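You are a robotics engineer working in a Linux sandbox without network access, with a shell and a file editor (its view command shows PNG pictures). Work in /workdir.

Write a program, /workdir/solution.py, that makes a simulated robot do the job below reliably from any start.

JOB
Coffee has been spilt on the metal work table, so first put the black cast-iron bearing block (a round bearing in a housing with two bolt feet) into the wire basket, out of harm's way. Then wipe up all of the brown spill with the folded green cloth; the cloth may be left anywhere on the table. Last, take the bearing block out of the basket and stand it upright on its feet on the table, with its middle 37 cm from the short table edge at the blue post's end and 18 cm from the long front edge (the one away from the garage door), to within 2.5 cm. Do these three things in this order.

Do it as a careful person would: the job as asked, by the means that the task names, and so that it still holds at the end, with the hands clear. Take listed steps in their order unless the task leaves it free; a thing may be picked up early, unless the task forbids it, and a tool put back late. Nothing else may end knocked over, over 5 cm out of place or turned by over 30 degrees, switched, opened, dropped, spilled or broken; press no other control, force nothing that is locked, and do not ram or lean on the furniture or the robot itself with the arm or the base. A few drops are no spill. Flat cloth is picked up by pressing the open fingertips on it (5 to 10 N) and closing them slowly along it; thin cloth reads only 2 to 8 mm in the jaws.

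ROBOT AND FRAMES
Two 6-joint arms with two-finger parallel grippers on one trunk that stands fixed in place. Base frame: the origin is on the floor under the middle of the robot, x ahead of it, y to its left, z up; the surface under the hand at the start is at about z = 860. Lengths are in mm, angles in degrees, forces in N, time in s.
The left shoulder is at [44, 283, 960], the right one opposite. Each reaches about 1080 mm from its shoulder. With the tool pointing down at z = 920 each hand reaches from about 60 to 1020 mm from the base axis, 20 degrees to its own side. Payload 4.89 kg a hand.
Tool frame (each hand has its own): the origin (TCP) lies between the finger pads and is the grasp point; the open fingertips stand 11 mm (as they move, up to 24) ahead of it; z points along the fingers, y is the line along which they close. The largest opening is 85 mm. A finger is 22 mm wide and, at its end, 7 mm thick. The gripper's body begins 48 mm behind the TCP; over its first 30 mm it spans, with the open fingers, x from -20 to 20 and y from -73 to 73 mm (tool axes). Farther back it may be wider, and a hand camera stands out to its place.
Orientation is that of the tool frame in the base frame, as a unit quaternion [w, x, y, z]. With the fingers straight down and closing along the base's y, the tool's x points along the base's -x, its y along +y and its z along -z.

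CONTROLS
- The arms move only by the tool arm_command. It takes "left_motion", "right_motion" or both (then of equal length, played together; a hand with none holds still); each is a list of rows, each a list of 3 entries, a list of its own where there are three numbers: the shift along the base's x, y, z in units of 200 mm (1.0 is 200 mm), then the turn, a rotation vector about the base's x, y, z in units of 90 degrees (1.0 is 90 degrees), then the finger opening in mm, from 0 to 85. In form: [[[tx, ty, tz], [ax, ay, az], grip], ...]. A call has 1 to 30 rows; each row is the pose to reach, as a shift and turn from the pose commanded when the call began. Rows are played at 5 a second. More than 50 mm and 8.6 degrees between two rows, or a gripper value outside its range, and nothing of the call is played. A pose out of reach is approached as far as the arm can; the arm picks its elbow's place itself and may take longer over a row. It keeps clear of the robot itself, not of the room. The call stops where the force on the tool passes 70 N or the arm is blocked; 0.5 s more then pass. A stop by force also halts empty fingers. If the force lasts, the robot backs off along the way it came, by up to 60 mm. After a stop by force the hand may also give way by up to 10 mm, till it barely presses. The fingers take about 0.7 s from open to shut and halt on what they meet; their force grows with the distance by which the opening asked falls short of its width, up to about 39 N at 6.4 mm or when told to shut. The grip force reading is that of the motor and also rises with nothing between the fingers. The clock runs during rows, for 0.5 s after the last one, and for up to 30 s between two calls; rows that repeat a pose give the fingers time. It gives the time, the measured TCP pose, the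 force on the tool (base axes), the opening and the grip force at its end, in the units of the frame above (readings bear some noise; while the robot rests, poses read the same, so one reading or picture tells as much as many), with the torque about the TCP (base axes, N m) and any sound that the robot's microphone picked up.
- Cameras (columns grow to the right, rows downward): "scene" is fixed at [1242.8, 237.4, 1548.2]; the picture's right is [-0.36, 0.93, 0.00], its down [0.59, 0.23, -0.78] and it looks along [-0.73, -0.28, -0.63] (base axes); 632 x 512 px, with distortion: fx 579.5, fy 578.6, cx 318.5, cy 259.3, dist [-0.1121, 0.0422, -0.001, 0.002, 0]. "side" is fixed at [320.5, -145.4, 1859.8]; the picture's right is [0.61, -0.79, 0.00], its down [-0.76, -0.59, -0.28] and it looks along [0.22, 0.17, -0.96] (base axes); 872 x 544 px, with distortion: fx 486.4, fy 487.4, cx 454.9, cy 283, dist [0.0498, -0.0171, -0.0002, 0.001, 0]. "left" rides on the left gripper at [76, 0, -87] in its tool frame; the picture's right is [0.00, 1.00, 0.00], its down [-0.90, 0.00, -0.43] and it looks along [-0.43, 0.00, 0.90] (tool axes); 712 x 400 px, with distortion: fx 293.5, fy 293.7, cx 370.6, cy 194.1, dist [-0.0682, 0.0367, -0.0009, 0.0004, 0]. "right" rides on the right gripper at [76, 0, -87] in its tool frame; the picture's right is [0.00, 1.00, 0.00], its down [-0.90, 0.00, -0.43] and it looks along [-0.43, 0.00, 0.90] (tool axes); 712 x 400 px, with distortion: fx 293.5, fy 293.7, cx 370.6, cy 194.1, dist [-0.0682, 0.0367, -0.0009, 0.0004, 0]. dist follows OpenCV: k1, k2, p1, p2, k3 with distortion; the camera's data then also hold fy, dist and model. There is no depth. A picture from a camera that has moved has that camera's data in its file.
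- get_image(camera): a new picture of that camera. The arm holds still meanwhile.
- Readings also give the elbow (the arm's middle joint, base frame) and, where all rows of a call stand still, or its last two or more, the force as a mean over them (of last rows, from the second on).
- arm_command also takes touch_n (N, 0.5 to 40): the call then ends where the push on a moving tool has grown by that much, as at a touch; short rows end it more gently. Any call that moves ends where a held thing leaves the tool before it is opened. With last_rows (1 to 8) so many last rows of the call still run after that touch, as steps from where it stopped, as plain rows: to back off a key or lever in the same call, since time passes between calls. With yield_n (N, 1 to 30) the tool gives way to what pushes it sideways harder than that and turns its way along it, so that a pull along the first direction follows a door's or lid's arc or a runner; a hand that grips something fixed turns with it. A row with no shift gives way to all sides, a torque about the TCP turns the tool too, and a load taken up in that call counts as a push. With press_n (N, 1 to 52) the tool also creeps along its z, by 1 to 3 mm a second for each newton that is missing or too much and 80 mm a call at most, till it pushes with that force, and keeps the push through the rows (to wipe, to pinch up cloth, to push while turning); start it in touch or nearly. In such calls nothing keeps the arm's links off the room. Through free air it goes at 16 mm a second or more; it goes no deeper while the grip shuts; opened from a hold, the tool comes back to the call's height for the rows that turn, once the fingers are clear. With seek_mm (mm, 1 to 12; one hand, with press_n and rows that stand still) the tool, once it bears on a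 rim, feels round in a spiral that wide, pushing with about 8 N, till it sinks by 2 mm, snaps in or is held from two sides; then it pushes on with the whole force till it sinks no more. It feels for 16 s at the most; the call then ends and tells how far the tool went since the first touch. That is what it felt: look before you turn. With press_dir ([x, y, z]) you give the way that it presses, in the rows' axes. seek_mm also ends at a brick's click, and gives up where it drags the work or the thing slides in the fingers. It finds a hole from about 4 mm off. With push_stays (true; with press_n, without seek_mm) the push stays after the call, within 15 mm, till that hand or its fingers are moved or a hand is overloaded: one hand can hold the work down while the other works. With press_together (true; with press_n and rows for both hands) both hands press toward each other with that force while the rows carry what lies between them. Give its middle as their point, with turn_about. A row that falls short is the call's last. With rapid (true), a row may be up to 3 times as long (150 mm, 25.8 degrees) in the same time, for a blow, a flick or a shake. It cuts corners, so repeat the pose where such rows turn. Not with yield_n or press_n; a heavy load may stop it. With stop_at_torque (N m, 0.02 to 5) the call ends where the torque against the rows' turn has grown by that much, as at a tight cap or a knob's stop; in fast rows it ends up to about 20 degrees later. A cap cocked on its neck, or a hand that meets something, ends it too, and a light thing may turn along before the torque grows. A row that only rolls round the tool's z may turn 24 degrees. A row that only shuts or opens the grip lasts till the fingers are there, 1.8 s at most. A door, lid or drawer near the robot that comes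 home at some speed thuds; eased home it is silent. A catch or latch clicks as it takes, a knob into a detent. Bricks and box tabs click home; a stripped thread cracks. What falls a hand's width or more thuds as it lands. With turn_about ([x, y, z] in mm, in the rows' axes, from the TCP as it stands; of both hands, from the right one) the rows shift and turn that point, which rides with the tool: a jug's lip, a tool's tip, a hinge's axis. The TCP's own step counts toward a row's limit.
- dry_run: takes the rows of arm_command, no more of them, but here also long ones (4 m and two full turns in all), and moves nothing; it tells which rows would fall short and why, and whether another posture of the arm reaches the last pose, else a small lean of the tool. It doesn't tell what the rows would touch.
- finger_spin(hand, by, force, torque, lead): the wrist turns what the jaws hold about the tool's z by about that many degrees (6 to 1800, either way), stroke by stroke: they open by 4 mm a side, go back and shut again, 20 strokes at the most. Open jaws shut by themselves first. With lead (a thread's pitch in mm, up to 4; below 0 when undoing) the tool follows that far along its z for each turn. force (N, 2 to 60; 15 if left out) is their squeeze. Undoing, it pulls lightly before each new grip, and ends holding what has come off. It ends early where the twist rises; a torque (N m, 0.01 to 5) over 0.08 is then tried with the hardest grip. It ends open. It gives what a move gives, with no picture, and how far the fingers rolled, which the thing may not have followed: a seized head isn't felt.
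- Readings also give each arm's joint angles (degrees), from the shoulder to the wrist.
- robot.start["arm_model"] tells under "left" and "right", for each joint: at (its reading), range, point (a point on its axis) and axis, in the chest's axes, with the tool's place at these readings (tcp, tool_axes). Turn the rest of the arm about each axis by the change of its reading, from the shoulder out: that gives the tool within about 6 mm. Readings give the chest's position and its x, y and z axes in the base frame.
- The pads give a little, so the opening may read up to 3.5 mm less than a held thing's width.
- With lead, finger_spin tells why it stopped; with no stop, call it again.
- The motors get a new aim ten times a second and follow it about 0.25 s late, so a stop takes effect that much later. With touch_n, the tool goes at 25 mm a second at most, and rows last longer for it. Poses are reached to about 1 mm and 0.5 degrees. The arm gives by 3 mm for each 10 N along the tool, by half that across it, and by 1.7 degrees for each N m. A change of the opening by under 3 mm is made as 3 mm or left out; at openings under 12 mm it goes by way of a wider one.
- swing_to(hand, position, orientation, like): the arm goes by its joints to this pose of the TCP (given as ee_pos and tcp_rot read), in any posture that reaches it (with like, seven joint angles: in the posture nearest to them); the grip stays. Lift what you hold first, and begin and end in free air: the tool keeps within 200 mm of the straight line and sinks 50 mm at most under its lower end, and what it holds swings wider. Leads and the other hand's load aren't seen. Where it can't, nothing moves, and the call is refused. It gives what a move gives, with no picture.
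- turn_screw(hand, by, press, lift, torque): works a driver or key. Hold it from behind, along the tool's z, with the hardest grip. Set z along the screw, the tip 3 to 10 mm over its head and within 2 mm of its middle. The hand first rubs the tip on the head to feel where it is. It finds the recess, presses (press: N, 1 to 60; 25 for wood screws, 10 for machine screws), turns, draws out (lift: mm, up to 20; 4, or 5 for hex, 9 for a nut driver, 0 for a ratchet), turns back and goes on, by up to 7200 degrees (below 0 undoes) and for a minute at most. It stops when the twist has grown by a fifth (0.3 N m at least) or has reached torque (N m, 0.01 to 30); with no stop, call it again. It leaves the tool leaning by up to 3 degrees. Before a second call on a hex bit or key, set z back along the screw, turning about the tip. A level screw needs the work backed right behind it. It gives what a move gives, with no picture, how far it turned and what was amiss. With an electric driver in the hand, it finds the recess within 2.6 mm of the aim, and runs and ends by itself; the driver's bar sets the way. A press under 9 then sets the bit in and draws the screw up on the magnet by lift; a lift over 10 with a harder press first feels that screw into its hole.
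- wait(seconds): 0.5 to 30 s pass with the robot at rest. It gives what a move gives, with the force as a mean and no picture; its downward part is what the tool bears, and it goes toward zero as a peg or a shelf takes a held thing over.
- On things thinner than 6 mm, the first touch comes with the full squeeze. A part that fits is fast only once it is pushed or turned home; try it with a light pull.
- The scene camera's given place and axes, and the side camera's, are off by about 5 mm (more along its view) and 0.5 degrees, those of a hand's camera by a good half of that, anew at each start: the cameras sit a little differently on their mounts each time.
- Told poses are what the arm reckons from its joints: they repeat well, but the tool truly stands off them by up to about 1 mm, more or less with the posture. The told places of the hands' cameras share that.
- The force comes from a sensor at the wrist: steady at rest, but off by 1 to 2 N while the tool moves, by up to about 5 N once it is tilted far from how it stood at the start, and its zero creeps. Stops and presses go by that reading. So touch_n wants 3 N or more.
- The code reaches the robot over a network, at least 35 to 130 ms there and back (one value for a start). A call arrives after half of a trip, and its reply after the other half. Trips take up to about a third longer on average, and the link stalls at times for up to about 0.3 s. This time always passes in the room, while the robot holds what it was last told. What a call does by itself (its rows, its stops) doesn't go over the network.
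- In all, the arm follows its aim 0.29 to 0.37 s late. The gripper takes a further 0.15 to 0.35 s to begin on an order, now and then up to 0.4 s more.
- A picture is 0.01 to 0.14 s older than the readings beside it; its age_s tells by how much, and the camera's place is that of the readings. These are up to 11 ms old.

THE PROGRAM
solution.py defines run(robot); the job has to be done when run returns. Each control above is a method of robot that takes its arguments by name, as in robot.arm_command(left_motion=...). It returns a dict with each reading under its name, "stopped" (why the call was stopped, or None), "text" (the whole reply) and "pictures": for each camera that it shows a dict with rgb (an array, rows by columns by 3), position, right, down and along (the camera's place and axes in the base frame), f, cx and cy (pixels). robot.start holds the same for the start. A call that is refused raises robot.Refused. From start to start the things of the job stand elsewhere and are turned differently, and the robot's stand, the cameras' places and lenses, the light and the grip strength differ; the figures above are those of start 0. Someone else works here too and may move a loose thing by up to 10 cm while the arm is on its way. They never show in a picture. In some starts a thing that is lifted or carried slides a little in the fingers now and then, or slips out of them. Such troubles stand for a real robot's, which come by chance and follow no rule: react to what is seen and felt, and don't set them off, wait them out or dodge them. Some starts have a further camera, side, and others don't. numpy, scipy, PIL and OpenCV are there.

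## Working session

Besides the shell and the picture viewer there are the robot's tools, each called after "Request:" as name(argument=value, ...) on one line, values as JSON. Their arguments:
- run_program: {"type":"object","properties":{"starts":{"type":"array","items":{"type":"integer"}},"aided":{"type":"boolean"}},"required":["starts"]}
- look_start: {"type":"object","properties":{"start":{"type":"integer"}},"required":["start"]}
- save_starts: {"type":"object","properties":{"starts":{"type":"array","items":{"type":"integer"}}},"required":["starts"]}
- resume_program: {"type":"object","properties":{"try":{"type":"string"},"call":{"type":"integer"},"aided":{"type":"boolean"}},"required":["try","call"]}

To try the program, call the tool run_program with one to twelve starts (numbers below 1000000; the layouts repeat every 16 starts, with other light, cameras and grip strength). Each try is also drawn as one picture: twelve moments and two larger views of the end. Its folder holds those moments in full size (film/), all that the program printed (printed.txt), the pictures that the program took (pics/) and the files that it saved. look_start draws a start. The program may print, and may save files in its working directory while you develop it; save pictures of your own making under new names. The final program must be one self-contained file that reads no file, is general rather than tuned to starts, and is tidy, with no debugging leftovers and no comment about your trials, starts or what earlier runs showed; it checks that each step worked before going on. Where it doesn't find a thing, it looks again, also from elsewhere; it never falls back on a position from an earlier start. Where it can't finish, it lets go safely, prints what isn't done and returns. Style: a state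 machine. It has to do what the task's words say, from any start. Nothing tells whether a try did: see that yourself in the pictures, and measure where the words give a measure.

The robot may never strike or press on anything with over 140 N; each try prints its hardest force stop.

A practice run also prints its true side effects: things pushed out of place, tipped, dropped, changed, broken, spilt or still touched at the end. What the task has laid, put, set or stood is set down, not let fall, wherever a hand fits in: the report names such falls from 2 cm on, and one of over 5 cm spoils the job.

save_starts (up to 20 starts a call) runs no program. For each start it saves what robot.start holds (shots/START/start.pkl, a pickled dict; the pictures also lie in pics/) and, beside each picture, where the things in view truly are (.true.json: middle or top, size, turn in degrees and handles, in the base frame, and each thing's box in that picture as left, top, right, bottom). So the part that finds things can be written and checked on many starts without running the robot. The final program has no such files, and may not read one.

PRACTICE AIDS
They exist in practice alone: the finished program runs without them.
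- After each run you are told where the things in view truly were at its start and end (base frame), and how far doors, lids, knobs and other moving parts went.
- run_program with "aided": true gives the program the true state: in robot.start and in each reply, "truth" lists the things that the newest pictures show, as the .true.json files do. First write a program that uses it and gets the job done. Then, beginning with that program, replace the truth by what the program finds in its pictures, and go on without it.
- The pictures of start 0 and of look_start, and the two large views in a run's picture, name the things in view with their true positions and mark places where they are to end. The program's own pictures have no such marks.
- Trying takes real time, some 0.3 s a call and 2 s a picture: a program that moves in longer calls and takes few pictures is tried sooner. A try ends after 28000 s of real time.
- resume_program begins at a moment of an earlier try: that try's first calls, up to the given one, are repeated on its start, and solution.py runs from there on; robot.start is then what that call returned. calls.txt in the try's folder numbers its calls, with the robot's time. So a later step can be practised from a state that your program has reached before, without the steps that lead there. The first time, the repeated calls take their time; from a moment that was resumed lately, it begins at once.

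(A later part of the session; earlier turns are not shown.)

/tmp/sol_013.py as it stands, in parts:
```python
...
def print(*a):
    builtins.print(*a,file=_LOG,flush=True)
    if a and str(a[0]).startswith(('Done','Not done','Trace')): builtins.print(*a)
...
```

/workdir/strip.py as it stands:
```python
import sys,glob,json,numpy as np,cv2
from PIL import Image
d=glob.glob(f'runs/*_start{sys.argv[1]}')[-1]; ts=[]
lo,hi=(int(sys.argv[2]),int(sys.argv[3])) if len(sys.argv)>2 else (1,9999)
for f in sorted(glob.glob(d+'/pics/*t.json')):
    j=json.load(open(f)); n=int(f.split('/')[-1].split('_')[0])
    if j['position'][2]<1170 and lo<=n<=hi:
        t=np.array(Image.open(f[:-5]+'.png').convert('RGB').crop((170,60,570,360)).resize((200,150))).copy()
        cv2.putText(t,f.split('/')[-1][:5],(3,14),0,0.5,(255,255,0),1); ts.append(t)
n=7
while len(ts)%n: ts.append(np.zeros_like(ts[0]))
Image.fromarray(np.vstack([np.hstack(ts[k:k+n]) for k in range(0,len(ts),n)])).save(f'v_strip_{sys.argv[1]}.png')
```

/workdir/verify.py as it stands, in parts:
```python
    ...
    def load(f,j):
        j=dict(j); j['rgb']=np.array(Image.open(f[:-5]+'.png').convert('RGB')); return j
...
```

View /workdir/v_strip_203.png

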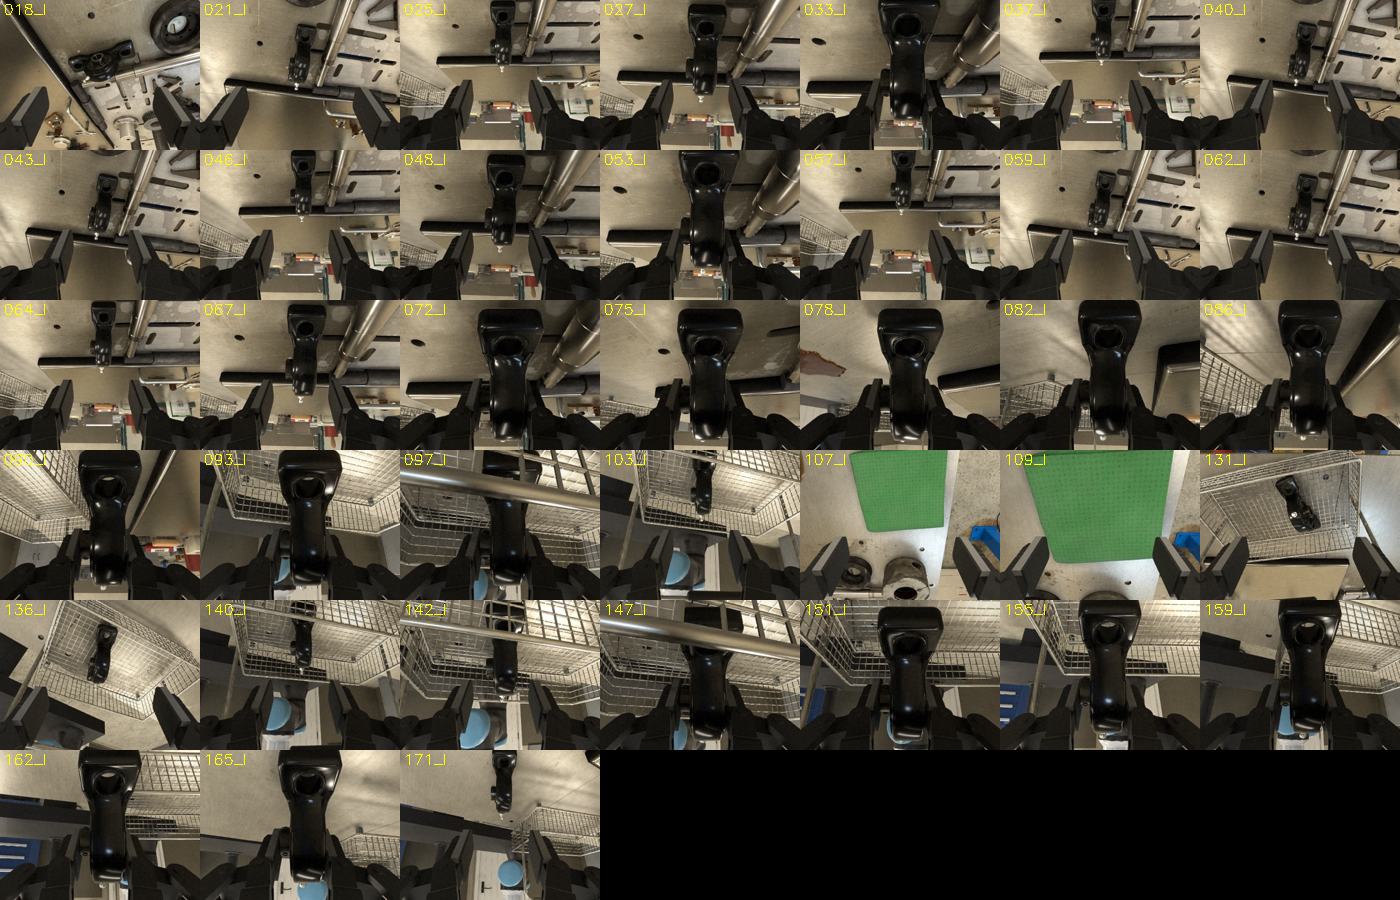

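View /workdir/v_strip_207.png

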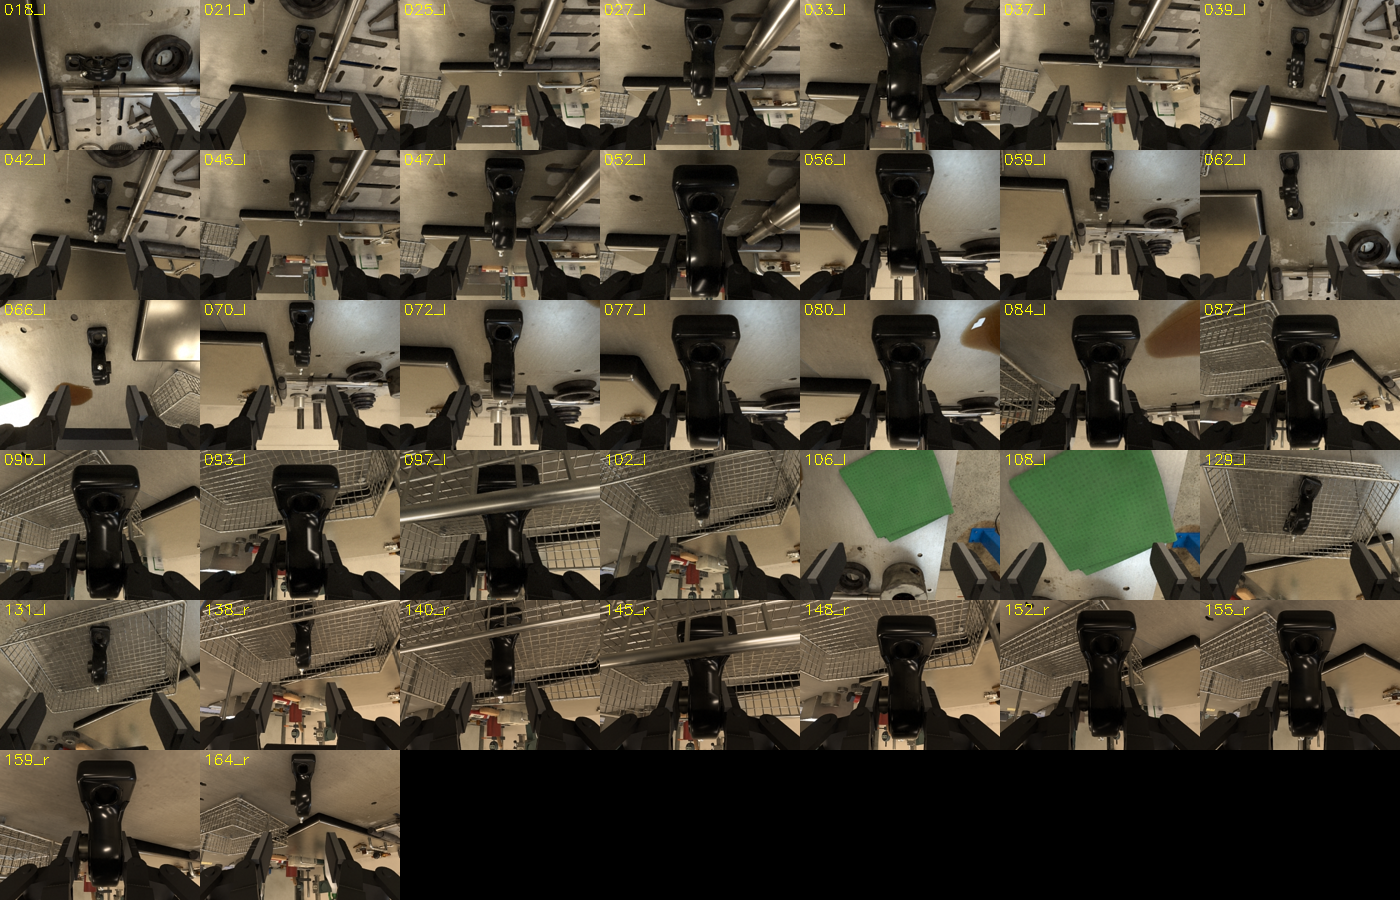

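Request:
run_program(starts=[212,213,214,215,1003,2021,3046,4071,5092,6115,7136,8161], aided=false)

```text
start 212: the program ran to its end; ended at 532 s after 223 calls; force stops 0; side effects: none; picture: runs/034_start212/film.png
truly, at the start (base frame, mm): black pillow block bearing middle [807.0, -18.0, 893.0], turned -90.0 degrees; wire parts basket top [506.0, -307.0, 874.0], turned -85.0 degrees; folded cleaning cloth middle [577.0, 215.0, 870.0], turned -77.0 degrees; table front strip top [525.0, -470.0, 860.0], turned -90.0 degrees; wire parts basket middle [506.0, -307.0, 960.0], turned -85.0 degrees; split coupling cover middle [810.0, 226.0, 892.0], turned -90.0 degrees; dark v-belt sheave middle [805.0, 102.0, 872.0], turned -90.0 degrees; bearing inner ring middle [805.0, -18.0, 892.0], turned to 0.0 degrees (shut 0.0, open 360.0); stainless tank lid middle [950.0, -332.0, 891.0], turned -90.0 degrees; brass terminal plate middle [969.0, -221.0, 894.0], turned -90.0 degrees; steel spur gear middle [725.0, -605.0, 874.0], turned -90.0 degrees; polished stepped shaft middle [872.0, 76.0, 873.0], turned -90.0 degrees; flanged bronze bush middle [1012.0, -234.0, 896.0], turned -82.0 degrees; corroded stub shaft middle [965.0, -111.0, 874.0], turned -90.0 degrees; scrubbing brush middle [815.0, -615.0, 877.0], turned -8.0 degrees
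truly, at the end (base frame, mm): black pillow block bearing middle [573.0, -58.0, 893.0], turned -160.0 degrees; wire parts basket top [506.0, -307.0, 874.0], turned -85.0 degrees; folded cleaning cloth middle [564.0, 199.0, 870.0], turned -71.0 degrees; table front strip top [525.0, -470.0, 860.0], turned -90.0 degrees; wire parts basket middle [506.0, -307.0, 960.0], turned -85.0 degrees
truly, parts that move: bearing inner ring turns from 0 (shut) to 360 (open) degrees: 0 at the start, 0 to 47.1 on the way, 29.9 at the end; long puller jaw turns from -4 (shut) to 45 (open) degrees: -0 at the start, -0 to -0 on the way, -0 at the end; short puller jaw turns from -4 (shut) to 45 (open) degrees: -0 at the start, -0 to -0 on the way, -0 at the end; puller forcing screw turns from 0 (shut) to 6912 (open) degrees: 1440 at the start, 1440 to 1440 on the way, 1440 at the end; puller screw point slides from 0 (shut) to 24 (open) mm: 5 at the start, 5 to 5 on the way, 5 at the end
Done.

start 213: the program ran to its end; ended at 215 s after 109 calls; force stops 0; side effects: none; picture: runs/034_start213/film.png
truly, at the start (base frame, mm): black pillow block bearing middle [804.0, 53.0, 893.0], turned -90.0 degrees; wire parts basket top [520.0, -210.0, 874.0], turned 0.0 degrees; folded cleaning cloth middle [463.0, 286.0, 870.0], turned -179.0 degrees; table front strip top [525.0, -370.0, 860.0], turned -90.0 degrees; wire parts basket middle [520.0, -210.0, 960.0], turned 0.0 degrees; split coupling cover middle [810.0, 326.0, 892.0], turned -90.0 degrees; dark v-belt sheave middle [805.0, 202.0, 872.0], turned -90.0 degrees; bearing inner ring middle [802.0, 53.0, 892.0], turned to 0.0 degrees (shut 0.0, open 360.0); polished stepped shaft middle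 [872.0, 176.0, 873.0], turned -90.0 degrees; long puller jaw middle [928.0, 185.0, 868.0], turned to -0.0 degrees (shut -4.0, open 45.0); short puller jaw middle [949.0, 153.0, 868.0], turned to -0.0 degrees (shut -4.0, open 45.0); two-jaw gear puller middle [966.0, 183.0, 871.0], turned -146.0 degrees
truly, at the end (base frame, mm): black pillow block bearing middle [574.0, 46.0, 893.0], turned -150.0 degrees; wire parts basket top [520.0, -210.0, 874.0], turned 0.0 degrees; folded cleaning cloth middle [560.0, 306.0, 870.0], turned -179.0 degrees; table front strip top [525.0, -370.0, 860.0], turned -90.0 degrees
truly, parts that move: bearing inner ring turns from 0 (shut) to 360 (open) degrees: 0 at the start, -15 to 0.4 on the way, -15 at the end; long puller jaw turns from -4 (shut) to 45 (open) degrees: -0 at the start, -0 to -0 on the way, -0 at the end; short puller jaw turns from -4 (shut) to 45 (open) degrees: -0 at the start, -0 to -0 on the way, -0 at the end; puller forcing screw turns from 0 (shut) to 6912 (open) degrees: 1440 at the start, 1440 to 1440 on the way, 1440 at the end; puller screw point slides from 0 (shut) to 24 (open) mm: 5 at the start, 5 to 5 on the way, 5 at the end
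Done.

start 214: the program ran to its end; ended at 211 s after 100 calls; force stops 0; side effects: none; picture: runs/034_start214/film.png
truly, at the start (base frame, mm): black pillow block bearing middle [923.0, 13.0, 893.0], turned -90.0 degrees; wire parts basket top [590.0, -239.0, 868.0], turned 94.0 degrees; folded cleaning cloth middle [715.0, 227.0, 870.0], turned -16.0 degrees; table front strip top [625.0, -420.0, 860.0], turned -90.0 degrees; wire parts basket middle [586.0, -239.0, 954.0], turned 94.0 degrees
truly, at the end (base frame, mm): black pillow block bearing middle [673.0, -11.0, 893.0], turned -130.0 degrees; wire parts basket top [590.0, -239.0, 868.0], turned 94.0 degrees; folded cleaning cloth middle [664.0, 247.0, 870.0], turned -16.0 degrees; table front strip top [625.0, -420.0, 860.0], turned -90.0 degrees
truly, parts that move: bearing inner ring turns from 0 (shut) to 360 (open) degrees: 0 at the start, -0.2 to 3.6 on the way, 3.2 at the end; long puller jaw turns from -4 (shut) to 45 (open) degrees: -0 at the start, -0 to -0 on the way, -0 at the end; short puller jaw turns from -4 (shut) to 45 (open) degrees: -0 at the start, -0 to -0 on the way, -0 at the end; puller forcing screw turns from 0 (shut) to 6912 (open) degrees: 1440 at the start, 1440 to 1440 on the way, 1440 at the end; puller screw point slides from 0 (shut) to 24 (open) mm: 5 at the start, 5 to 5 on the way, 5 at the end
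Done.

start 215: the program ran to its end; ended at 216 s after 105 calls; force stops 0; side effects: none; picture: runs/034_start215/film.png
truly, at the start (base frame, mm): black pillow block bearing middle [873.0, 63.0, 893.0], turned -90.0 degrees; wire parts basket top [541.0, -201.0, 874.0], turned -24.0 degrees; folded cleaning cloth middle [567.0, 279.0, 870.0], turned 130.0 degrees; table front strip top [575.0, -370.0, 860.0], turned -90.0 degrees; wire parts basket middle [541.0, -201.0, 960.0], turned -24.0 degrees; split coupling cover middle [860.0, 326.0, 892.0], turned -90.0 degrees; dark v-belt sheave middle [855.0, 202.0, 872.0], turned -90.0 degrees; polished stepped shaft middle [922.0, 176.0, 873.0], turned -90.0 degrees; bearing inner ring middle [871.0, 63.0, 892.0], turned to 0.0 degrees (shut 0.0, open 360.0)
truly, at the end (base frame, mm): black pillow block bearing middle [622.0, 39.0, 893.0], turned -54.0 degrees; wire parts basket top [541.0, -201.0, 874.0], turned -24.0 degrees; folded cleaning cloth middle [614.0, 296.0, 870.0], turned 131.0 degrees; table front strip top [575.0, -370.0, 860.0], turned -90.0 degrees
truly, parts that move: bearing inner ring turns from 0 (shut) to 360 (open) degrees: 0 at the start, -1.9 to 1.2 on the way, 1.2 at the end; long puller jaw turns from -4 (shut) to 45 (open) degrees: -0 at the start, -0 to -0 on the way, -0 at the end; short puller jaw turns from -4 (shut) to 45 (open) degrees: -0 at the start, -0 to -0 on the way, -0 at the end; puller forcing screw turns from 0 (shut) to 6912 (open) degrees: 1440 at the start, 1440 to 1440 on the way, 1440 at the end; puller screw point slides from 0 (shut) to 24 (open) mm: 5 at the start, 5 to 5 on the way, 5 at the end
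Done.

start 1003: the program ran to its end; ended at 238 s after 118 calls; force stops 0; side effects: none; picture: runs/034_start1003/film.png
truly, at the start (base frame, mm): black pillow block bearing middle [873.0, 13.0, 893.0], turned -90.0 degrees; wire parts basket top [536.0, -246.0, 874.0], turned 13.0 degrees; folded cleaning cloth middle [653.0, 267.0, 870.0], turned -84.0 degrees; table front strip top [575.0, -420.0, 860.0], turned -90.0 degrees; wire parts basket middle [536.0, -246.0, 960.0], turned 13.0 degrees; split coupling cover middle [860.0, 276.0, 892.0], turned -90.0 degrees
truly, at the end (base frame, mm): black pillow block bearing middle [623.0, -11.0, 893.0], turned -153.0 degrees; wire parts basket top [536.0, -246.0, 874.0], turned 13.0 degrees; folded cleaning cloth middle [613.0, 247.0, 870.0], turned -84.0 degrees; table front strip top [575.0, -420.0, 860.0], turned -90.0 degrees
truly, parts that move: bearing inner ring turns from 0 (shut) to 360 (open) degrees: 0 at the start, 0 to 1.5 on the way, 1.5 at the end; long puller jaw turns from -4 (shut) to 45 (open) degrees: -0 at the start, -0 to -0 on the way, -0 at the end; short puller jaw turns from -4 (shut) to 45 (open) degrees: -0 at the start, -0 to -0 on the way, -0 at the end; puller forcing screw turns from 0 (shut) to 6912 (open) degrees: 1440 at the start, 1440 to 1440 on the way, 1440 at the end; puller screw point slides from 0 (shut) to 24 (open) mm: 5 at the start, 5 to 5 on the way, 5 at the end
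Done.

start 2021: the program ran to its end; ended at 254 s after 125 calls; force stops 0; side effects: none; picture: runs/034_start2021/film.png
truly, at the start (base frame, mm): black pillow block bearing middle [804.0, 53.0, 893.0], turned -90.0 degrees; wire parts basket top [520.0, -210.0, 874.0], turned 0.0 degrees; folded cleaning cloth middle [463.0, 286.0, 870.0], turned -179.0 degrees; table front strip top [525.0, -370.0, 860.0], turned -90.0 degrees; wire parts basket middle [520.0, -210.0, 960.0], turned 0.0 degrees; bearing inner ring middle [802.0, 53.0, 892.0], turned to 0.0 degrees (shut 0.0, open 360.0); split coupling cover middle [810.0, 326.0, 892.0], turned -90.0 degrees; dark v-belt sheave middle [805.0, 202.0, 872.0], turned -90.0 degrees; stainless tank lid middle [950.0, -232.0, 891.0], turned -90.0 degrees; brass terminal plate middle [969.0, -121.0, 894.0], turned -90.0 degrees; corroded stub shaft middle [965.0, -11.0, 874.0], turned -90.0 degrees
truly, at the end (base frame, mm): black pillow block bearing middle [571.0, 48.0, 893.0], turned -150.0 degrees; wire parts basket top [520.0, -210.0, 874.0], turned 0.0 degrees; folded cleaning cloth middle [558.0, 308.0, 870.0], turned -178.0 degrees; table front strip top [525.0, -370.0, 860.0], turned -90.0 degrees
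truly, parts that move: bearing inner ring turns from 0 (shut) to 360 (open) degrees: 0 at the start, -6.3 to 4.7 on the way, -6.1 at the end; long puller jaw turns from -4 (shut) to 45 (open) degrees: -0 at the start, -0 to -0 on the way, -0 at the end; short puller jaw turns from -4 (shut) to 45 (open) degrees: -0 at the start, -0 to -0 on the way, -0 at the end; puller forcing screw turns from 0 (shut) to 6912 (open) degrees: 1440 at the start, 1440 to 1440 on the way, 1440 at the end; puller screw point slides from 0 (shut) to 24 (open) mm: 5 at the start, 5 to 5 on the way, 5 at the end
Done.

start 3046: the program ran to its end; ended at 239 s after 132 calls; force stops 0; side effects: none; picture: runs/034_start3046/film.png
truly, at the start (base frame, mm): black pillow block bearing middle [923.0, 13.0, 893.0], turned -90.0 degrees; wire parts basket top [590.0, -239.0, 868.0], turned 94.0 degrees; folded cleaning cloth middle [715.0, 227.0, 870.0], turned -16.0 degrees; table front strip top [625.0, -420.0, 860.0], turned -90.0 degrees; wire parts basket middle [586.0, -239.0, 954.0], turned 94.0 degrees; split coupling cover middle [910.0, 276.0, 892.0], turned -90.0 degrees
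truly, at the end (base frame, mm): black pillow block bearing middle [674.0, -7.0, 893.0], turned -131.0 degrees; wire parts basket top [590.0, -239.0, 868.0], turned 94.0 degrees; folded cleaning cloth middle [664.0, 249.0, 870.0], turned -15.0 degrees; table front strip top [625.0, -420.0, 860.0], turned -90.0 degrees
truly, parts that move: bearing inner ring turns from 0 (shut) to 360 (open) degrees: 0 at the start, 0 to 15.7 on the way, 14.1 at the end; long puller jaw turns from -4 (shut) to 45 (open) degrees: -0 at the start, -0 to -0 on the way, -0 at the end; short puller jaw turns from -4 (shut) to 45 (open) degrees: -0 at the start, -0 to -0 on the way, -0 at the end; puller forcing screw turns from 0 (shut) to 6912 (open) degrees: 1440 at the start, 1440 to 1440 on the way, 1440 at the end; puller screw point slides from 0 (shut) to 24 (open) mm: 5 at the start, 5 to 5 on the way, 5 at the end
Done.

start 4071: the program ran to its end; ended at 224 s after 109 calls; force stops 0; side effects: none; picture: runs/034_start4071/film.png
truly, at the start (base frame, mm): black pillow block bearing middle [873.0, 63.0, 893.0], turned -90.0 degrees; wire parts basket top [541.0, -201.0, 874.0], turned -24.0 degrees; folded cleaning cloth middle [567.0, 279.0, 870.0], turned 130.0 degrees; table front strip top [575.0, -370.0, 860.0], turned -90.0 degrees; wire parts basket middle [541.0, -201.0, 960.0], turned -24.0 degrees
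truly, at the end (base frame, mm): black pillow block bearing middle [621.0, 44.0, 893.0], turned -54.0 degrees; wire parts basket top [541.0, -201.0, 874.0], turned -24.0 degrees; folded cleaning cloth middle [616.0, 296.0, 870.0], turned 131.0 degrees; table front strip top [575.0, -370.0, 860.0], turned -90.0 degrees
truly, parts that move: bearing inner ring turns from 0 (shut) to 360 (open) degrees: 0 at the start, -1.2 to 0 on the way, -0.6 at the end; long puller jaw turns from -4 (shut) to 45 (open) degrees: -0 at the start, -0 to -0 on the way, -0 at the end; short puller jaw turns from -4 (shut) to 45 (open) degrees: -0 at the start, -0 to -0 on the way, -0 at the end; puller forcing screw turns from 0 (shut) to 6912 (open) degrees: 1440 at the start, 1440 to 1440 on the way, 1440 at the end; puller screw point slides from 0 (shut) to 24 (open) mm: 5 at the start, 5 to 5 on the way, 5 at the end
Done.

start 5092: the program ran to its end; ended at 234 s after 111 calls; force stops 0; side effects: none; picture: runs/034_start5092/film.png
truly, at the start (base frame, mm): black pillow block bearing middle [807.0, -18.0, 893.0], turned -90.0 degrees; wire parts basket top [506.0, -307.0, 874.0], turned -85.0 degrees; folded cleaning cloth middle [577.0, 215.0, 870.0], turned -77.0 degrees; table front strip top [525.0, -470.0, 860.0], turned -90.0 degrees; wire parts basket middle [506.0, -307.0, 960.0], turned -85.0 degrees; split coupling cover middle [810.0, 226.0, 892.0], turned -90.0 degrees; dark v-belt sheave middle [805.0, 102.0, 872.0], turned -90.0 degrees; bearing inner ring middle [805.0, -18.0, 892.0], turned to 0.0 degrees (shut 0.0, open 360.0); stainless tank lid middle [950.0, -332.0, 891.0], turned -90.0 degrees; brass terminal plate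 middle [969.0, -221.0, 894.0], turned -90.0 degrees; steel spur gear middle [725.0, -605.0, 874.0], turned -90.0 degrees; polished stepped shaft middle [872.0, 76.0, 873.0], turned -90.0 degrees
truly, at the end (base frame, mm): black pillow block bearing middle [570.0, -58.0, 893.0], turned -160.0 degrees; wire parts basket top [506.0, -307.0, 874.0], turned -85.0 degrees; folded cleaning cloth middle [557.0, 197.0, 870.0], turned -72.0 degrees; table front strip top [525.0, -470.0, 860.0], turned -90.0 degrees; wire parts basket middle [506.0, -307.0, 960.0], turned -85.0 degrees
truly, parts that move: bearing inner ring turns from 0 (shut) to 360 (open) degrees: 0 at the start, -0.1 to 3.3 on the way, 3.3 at the end; long puller jaw turns from -4 (shut) to 45 (open) degrees: -0 at the start, -0 to -0 on the way, -0 at the end; short puller jaw turns from -4 (shut) to 45 (open) degrees: -0 at the start, -0 to -0 on the way, -0 at the end; puller forcing screw turns from 0 (shut) to 6912 (open) degrees: 1440 at the start, 1440 to 1440 on the way, 1440 at the end; puller screw point slides from 0 (shut) to 24 (open) mm: 5 at the start, 5 to 5 on the way, 5 at the end
Done.

start 6115: the program ran to its end; ended at 216 s after 115 calls; force stops 0; side effects: none; picture: runs/034_start6115/film.png
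truly, at the start (base frame, mm): black pillow block bearing middle [923.0, 13.0, 893.0], turned -90.0 degrees; wire parts basket top [601.0, -245.0, 874.0], turned -63.0 degrees; folded cleaning cloth middle [711.0, 227.0, 870.0], turned 143.0 degrees; table front strip top [625.0, -420.0, 860.0], turned -90.0 degrees; wire parts basket middle [601.0, -245.0, 960.0], turned -63.0 degrees
truly, at the end (base frame, mm): black pillow block bearing middle [669.0, -8.0, 893.0], turned -33.0 degrees; wire parts basket top [601.0, -245.0, 874.0], turned -63.0 degrees; folded cleaning cloth middle [665.0, 251.0, 870.0], turned 143.0 degrees; table front strip top [625.0, -420.0, 860.0], turned -90.0 degrees
truly, parts that move: bearing inner ring turns from 0 (shut) to 360 (open) degrees: 0 at the start, 0 to 4.3 on the way, 4.2 at the end; long puller jaw turns from -4 (shut) to 45 (open) degrees: -0 at the start, -0 to -0 on the way, -0 at the end; short puller jaw turns from -4 (shut) to 45 (open) degrees: -0 at the start, -0 to -0 on the way, -0 at the end; puller forcing screw turns from 0 (shut) to 6912 (open) degrees: 1440 at the start, 1440 to 1440 on the way, 1440 at the end; puller screw point slides from 0 (shut) to 24 (open) mm: 5 at the start, 5 to 5 on the way, 5 at the end
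Done.

start 7136: the program ran to its end; ended at 244 s after 116 calls; force stops 0; side effects: none; picture: runs/034_start7136/film.png
truly, at the start (base frame, mm): black pillow block bearing middle [873.0, 13.0, 893.0], turned -90.0 degrees; wire parts basket top [549.0, -279.0, 874.0], turned -167.0 degrees; folded cleaning cloth middle [631.0, 254.0, 870.0], turned 94.0 degrees; table front strip top [575.0, -420.0, 860.0], turned -90.0 degrees; wire parts basket middle [549.0, -279.0, 960.0], turned -167.0 degrees
truly, at the end (base frame, mm): black pillow block bearing middle [620.0, -7.0, 893.0], turned 104.0 degrees; wire parts basket top [549.0, -279.0, 874.0], turned -167.0 degrees; folded cleaning cloth middle [614.0, 254.0, 870.0], turned 94.0 degrees; table front strip top [575.0, -420.0, 860.0], turned -90.0 degrees
truly, parts that move: bearing inner ring turns from 0 (shut) to 360 (open) degrees: 0 at the start, -3.6 to 0.2 on the way, -3.6 at the end; long puller jaw turns from -4 (shut) to 45 (open) degrees: -0 at the start, -0 to -0 on the way, -0 at the end; short puller jaw turns from -4 (shut) to 45 (open) degrees: -0 at the start, -0 to -0 on the way, -0 at the end; puller forcing screw turns from 0 (shut) to 6912 (open) degrees: 1440 at the start, 1440 to 1440 on the way, 1440 at the end; puller screw point slides from 0 (shut) to 24 (open) mm: 5 at the start, 5 to 5 on the way, 5 at the end; black valve button slides from 0 (shut) to 4 (open) mm: -0 at the start, -0 to -0 on the way, -0 at the end
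Done.

start 8161: the program ran to its end; ended at 220 s after 117 calls; force stops 0; side effects: none; picture: runs/034_start8161/film.png
truly, at the start (base frame, mm): black pillow block bearing middle [855.0, 14.0, 893.0], turned -90.0 degrees; wire parts basket top [570.0, -260.0, 874.0], turned 0.0 degrees; folded cleaning cloth middle [592.0, 235.0, 870.0], turned 128.0 degrees; table front strip top [575.0, -420.0, 860.0], turned -90.0 degrees; wire parts basket middle [570.0, -260.0, 960.0], turned 0.0 degrees; split coupling cover middle [860.0, 276.0, 892.0], turned -90.0 degrees; dark v-belt sheave middle [855.0, 152.0, 872.0], turned -90.0 degrees; bearing inner ring middle [853.0, 14.0, 892.0], turned to 0.0 degrees (shut 0.0, open 360.0)
truly, at the end (base frame, mm): black pillow block bearing middle [621.0, -2.0, 893.0], turned -76.0 degrees; wire parts basket top [570.0, -260.0, 874.0], turned 0.0 degrees; folded cleaning cloth middle [614.0, 259.0, 870.0], turned 128.0 degrees; table front strip top [575.0, -420.0, 860.0], turned -90.0 degrees
truly, parts that move: bearing inner ring turns from 0 (shut) to 360 (open) degrees: 0 at the start, -1.7 to 0.9 on the way, 0.8 at the end; long puller jaw turns from -4 (shut) to 45 (open) degrees: -0 at the start, -0 to -0 on the way, -0 at the end; short puller jaw turns from -4 (shut) to 45 (open) degrees: -0 at the start, -0 to -0 on the way, -0 at the end; puller forcing screw turns from 0 (shut) to 6912 (open) degrees: 1440 at the start, 1440 to 1440 on the way, 1440 at the end; puller screw point slides from 0 (shut) to 24 (open) mm: 5 at the start, 5 to 5 on the way, 5 at the end
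Done.
```

```bash
cd /workdir && python verify.py 034; python strip.py 212; cat runs/034_start212/printed.txt
```

```text
Done.
```

View /workdir/v_strip_212.png

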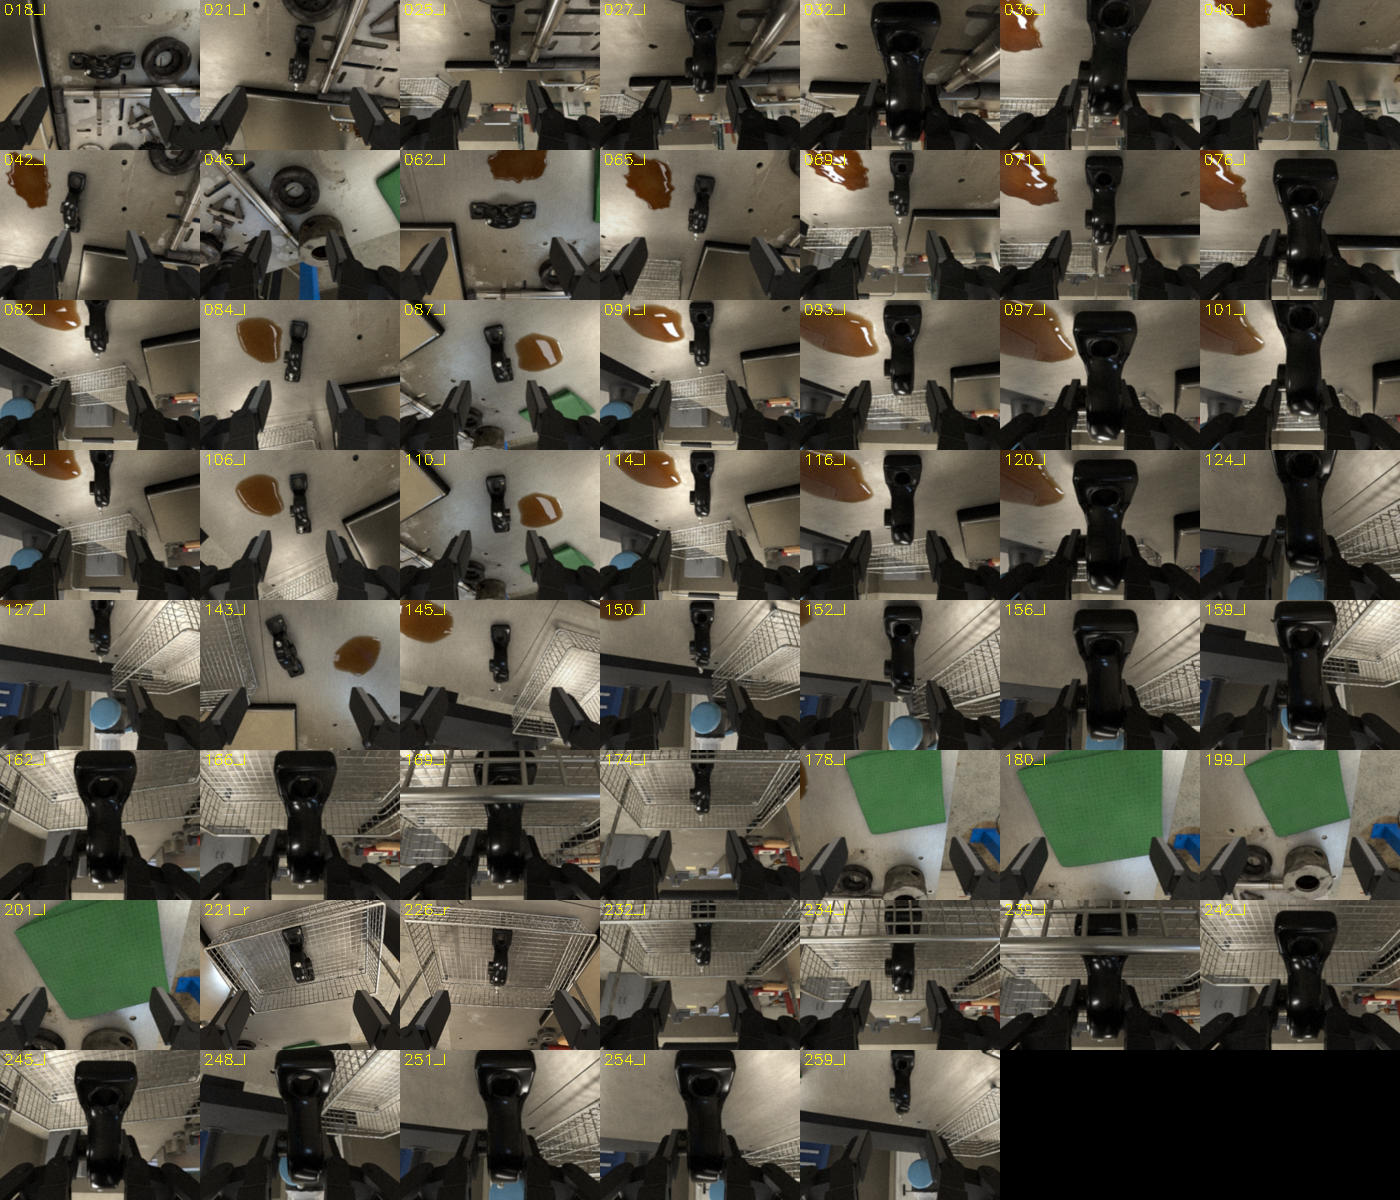

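View /workdir/runs/034_start212/film.png

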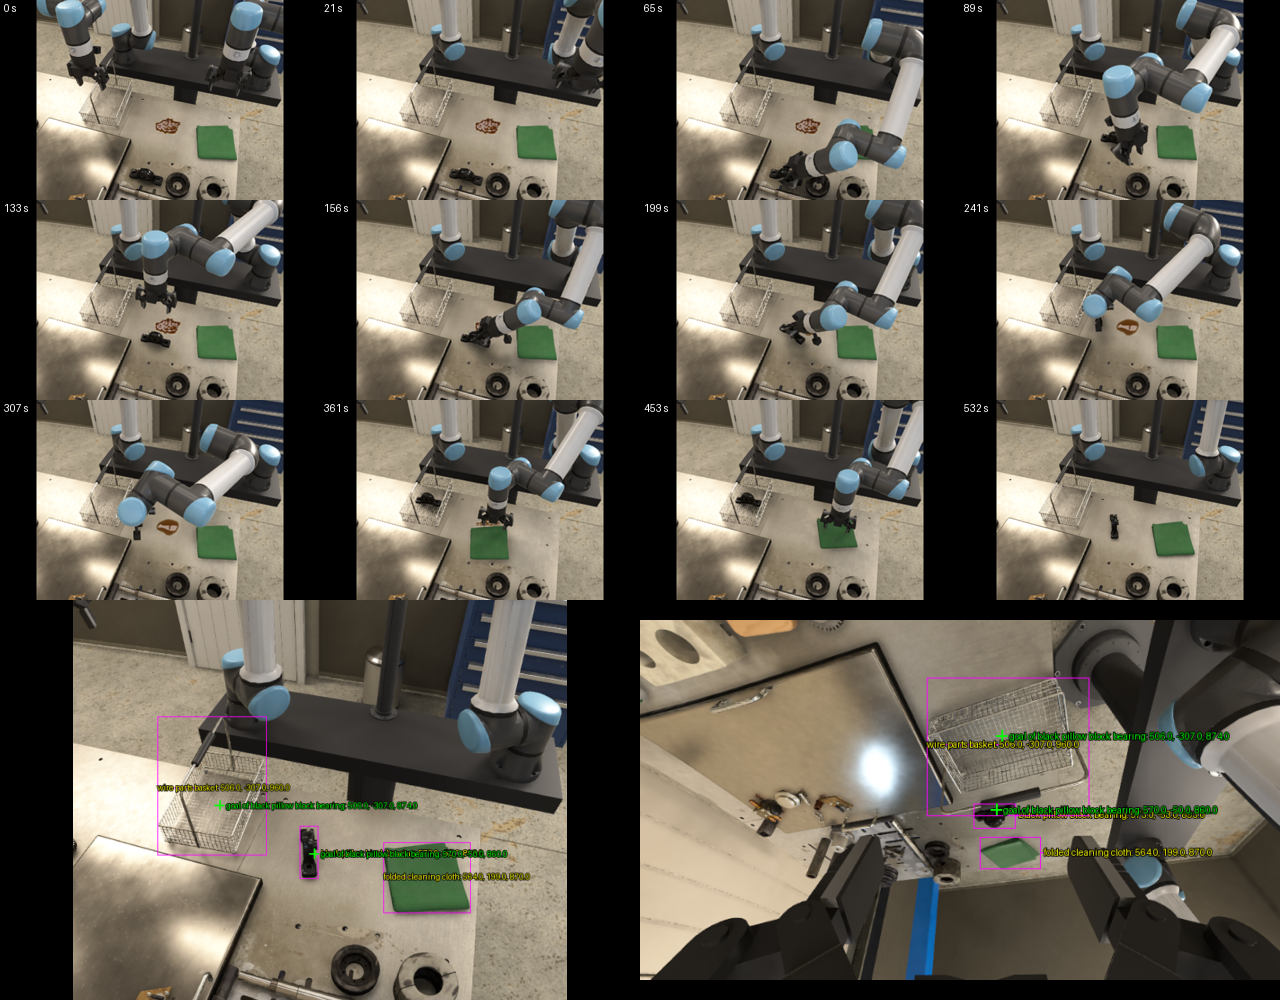

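View /workdir/v_wipe_034.png

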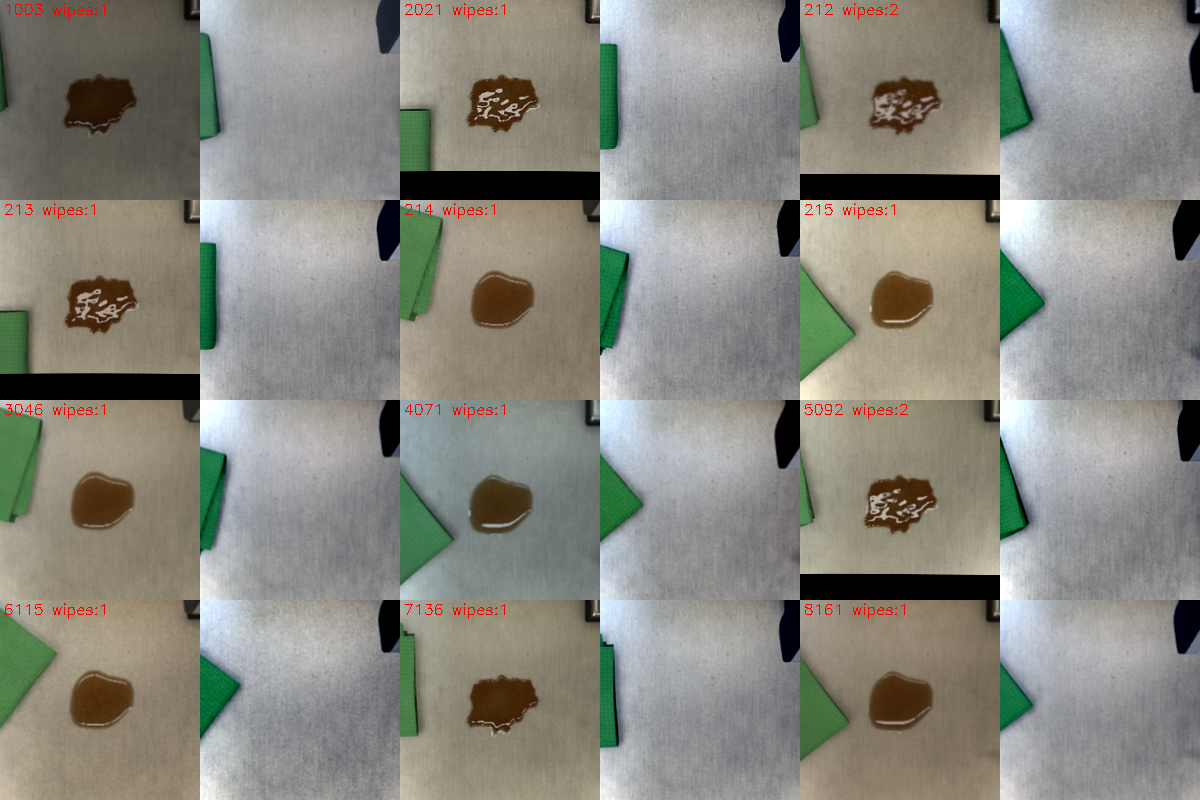

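```bash
cd /workdir && cat > grips.py <<'E'
import sys,glob,json,numpy as np
for d in sorted(sum([glob.glob(f'runs/{r}_*') for r in sys.argv[1:]],[])):
    ev=[]
    for hand in ('left','right'):
        P=[(int(f.split('/')[-1].split('_')[0]),json.load(open(f))) for f in sorted(glob.glob(d+f'/pics/*_{hand}.json'))]
        for (n,a),(m,b) in zip(P,P[1:]):
            z=-0.43*np.array(a['down'])+0.90*np.array(a['along']); s=np.array(b['position'])-a['position']
            if 62<s@z<88 and np.linalg.norm(s-(s@z)*z)<25 and z[2]>-0.995 and np.dot(a['along'],b['along'])>0.98: ev.append(m)
    print(d[5:],'picks',len(ev),sorted(ev),open(d+'/printed.txt').read().strip())
E
python grips.py 033 034
```

```text
033_start200 picks 2 [28, 108] Done.
033_start201 picks 2 [28, 109] Done.
033_start202 picks 2 [30, 94] Done.
033_start203 picks 4 [27, 48, 67, 142] Done.
033_start204 picks 2 [28, 111] Done.
033_start205 picks 2 [27, 101] Done.
033_start206 picks 2 [27, 99] Done.
033_start207 picks 4 [27, 47, 72, 140] Done.
033_start208 picks 2 [27, 99] Done.
033_start209 picks 2 [27, 113] Done.
033_start210 picks 2 [28, 109] Done.
033_start211 picks 3 [27, 55, 118] Done.
034_start1003 picks 2 [27, 114] Done.
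034_start2021 picks 3 [27, 55, 124] Done.
034_start212 picks 6 [27, 71, 93, 116, 152, 234] Done.
034_start213 picks 2 [27, 105] Done.
034_start214 picks 2 [27, 96] Done.
034_start215 picks 2 [27, 100] Done.
034_start3046 picks 3 [27, 63, 127] Done.
034_start4071 picks 2 [28, 105] Done.
034_start5092 picks 2 [27, 111] Done.
034_start6115 picks 2 [27, 113] Done.
034_start7136 picks 2 [30, 113] Done.
034_start8161 picks 2 [27, 109] Done.
```

View /workdir/v_end_034.png

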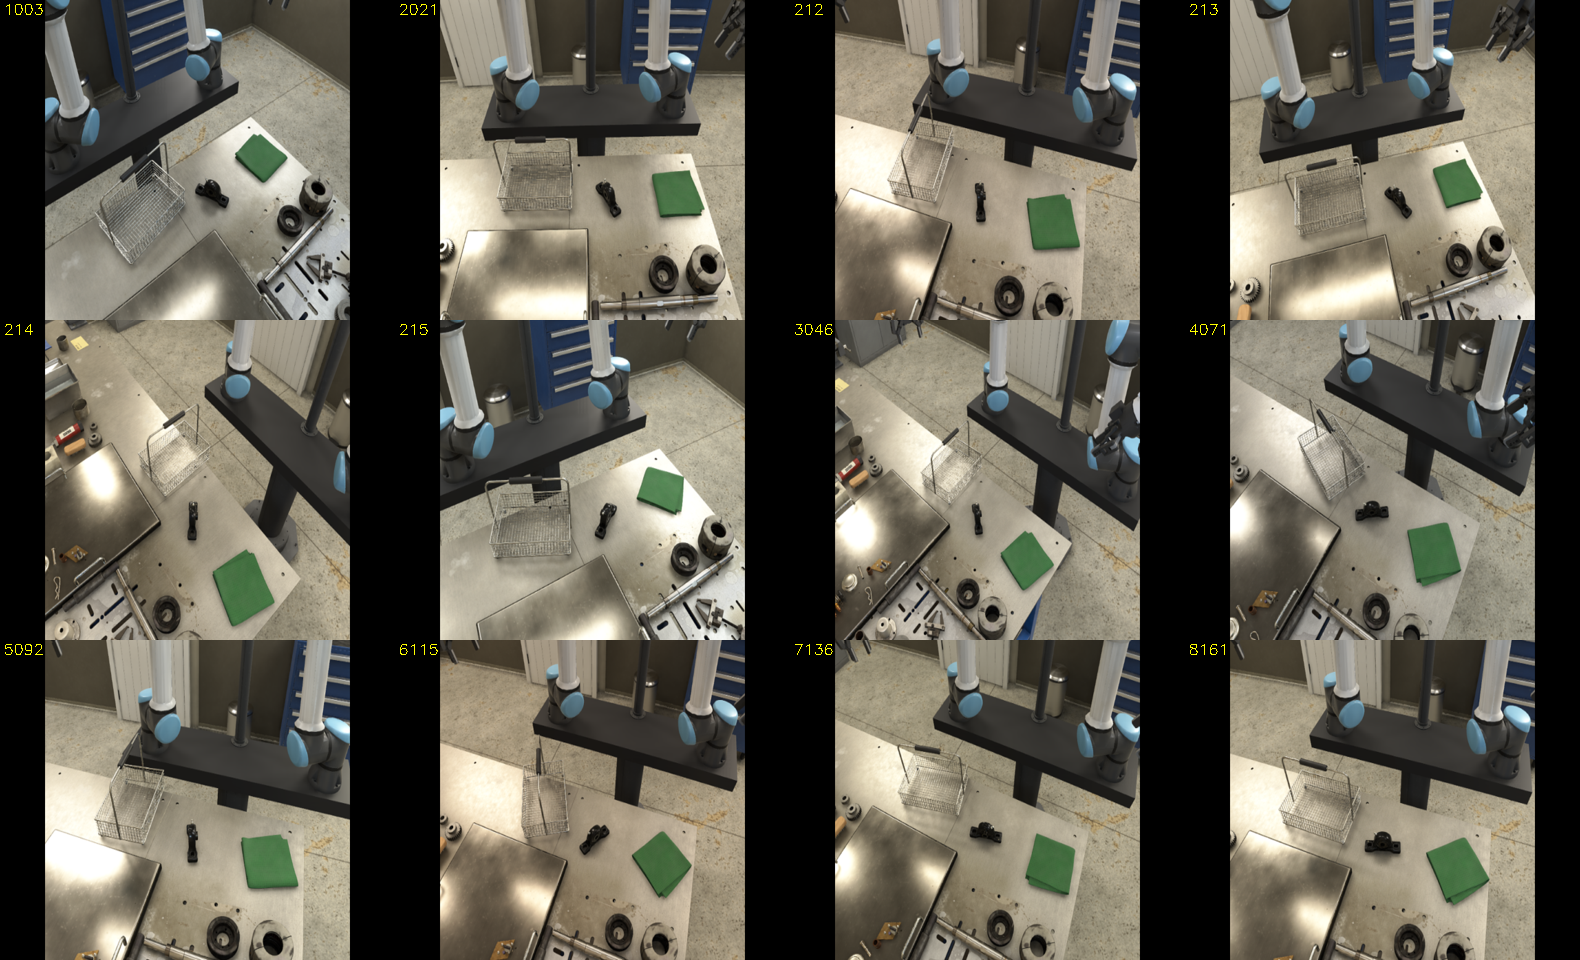

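```bash
cd /workdir && python strip.py 211 27 46; python strip.py 2021 27 46; python strip.py 3046 27 54; python - <<'E'
import glob,json,numpy as np,cv2
from PIL import Image
Image.fromarray(np.vstack([np.array(Image.open(f'v_strip_{n}.png')) for n in (211,2021,3046)])).save('v_three.png')
ts=[]
for d in sorted(glob.glob('runs/03[34]_*')):
    P=[(f,json.load(open(f))) for f in sorted(glob.glob(d+'/pics/*t.json')) if '/000_' not in f]
    low=[(f,j) for f,j in P if j['position'][2]<1170]
    k=next(i for i,(f,j) in enumerate(low) if (-0.43*np.array(j['down'])+0.9*np.array(j['along']))[2]<-0.995 and abs(j['right'][1])>0.999 and j['position'][2]<1135 and i>4 and (lambda im:((im[...,1]>1.25*im[...,0])).mean()>0.05)(np.array(Image.open(f[:-5]+'.png').convert('RGB')).astype(float)) and low[i+1][1]['position'][2]<1045 and abs(low[i+1][1]['right'][1])>0.999)
    t=np.array(Image.open(low[k-1][0][:-5]+'.png').convert('RGB').crop((170,20,570,320)).resize((180,135))).copy()
    cv2.putText(t,d.split('start')[1],(3,14),0,0.5,(255,255,0),1); ts.append(t)
Image.fromarray(np.vstack([np.hstack(ts[k:k+8]) for k in range(0,24,8)])).save('v_inbasket.png')
E
```

```text
(no output)
```

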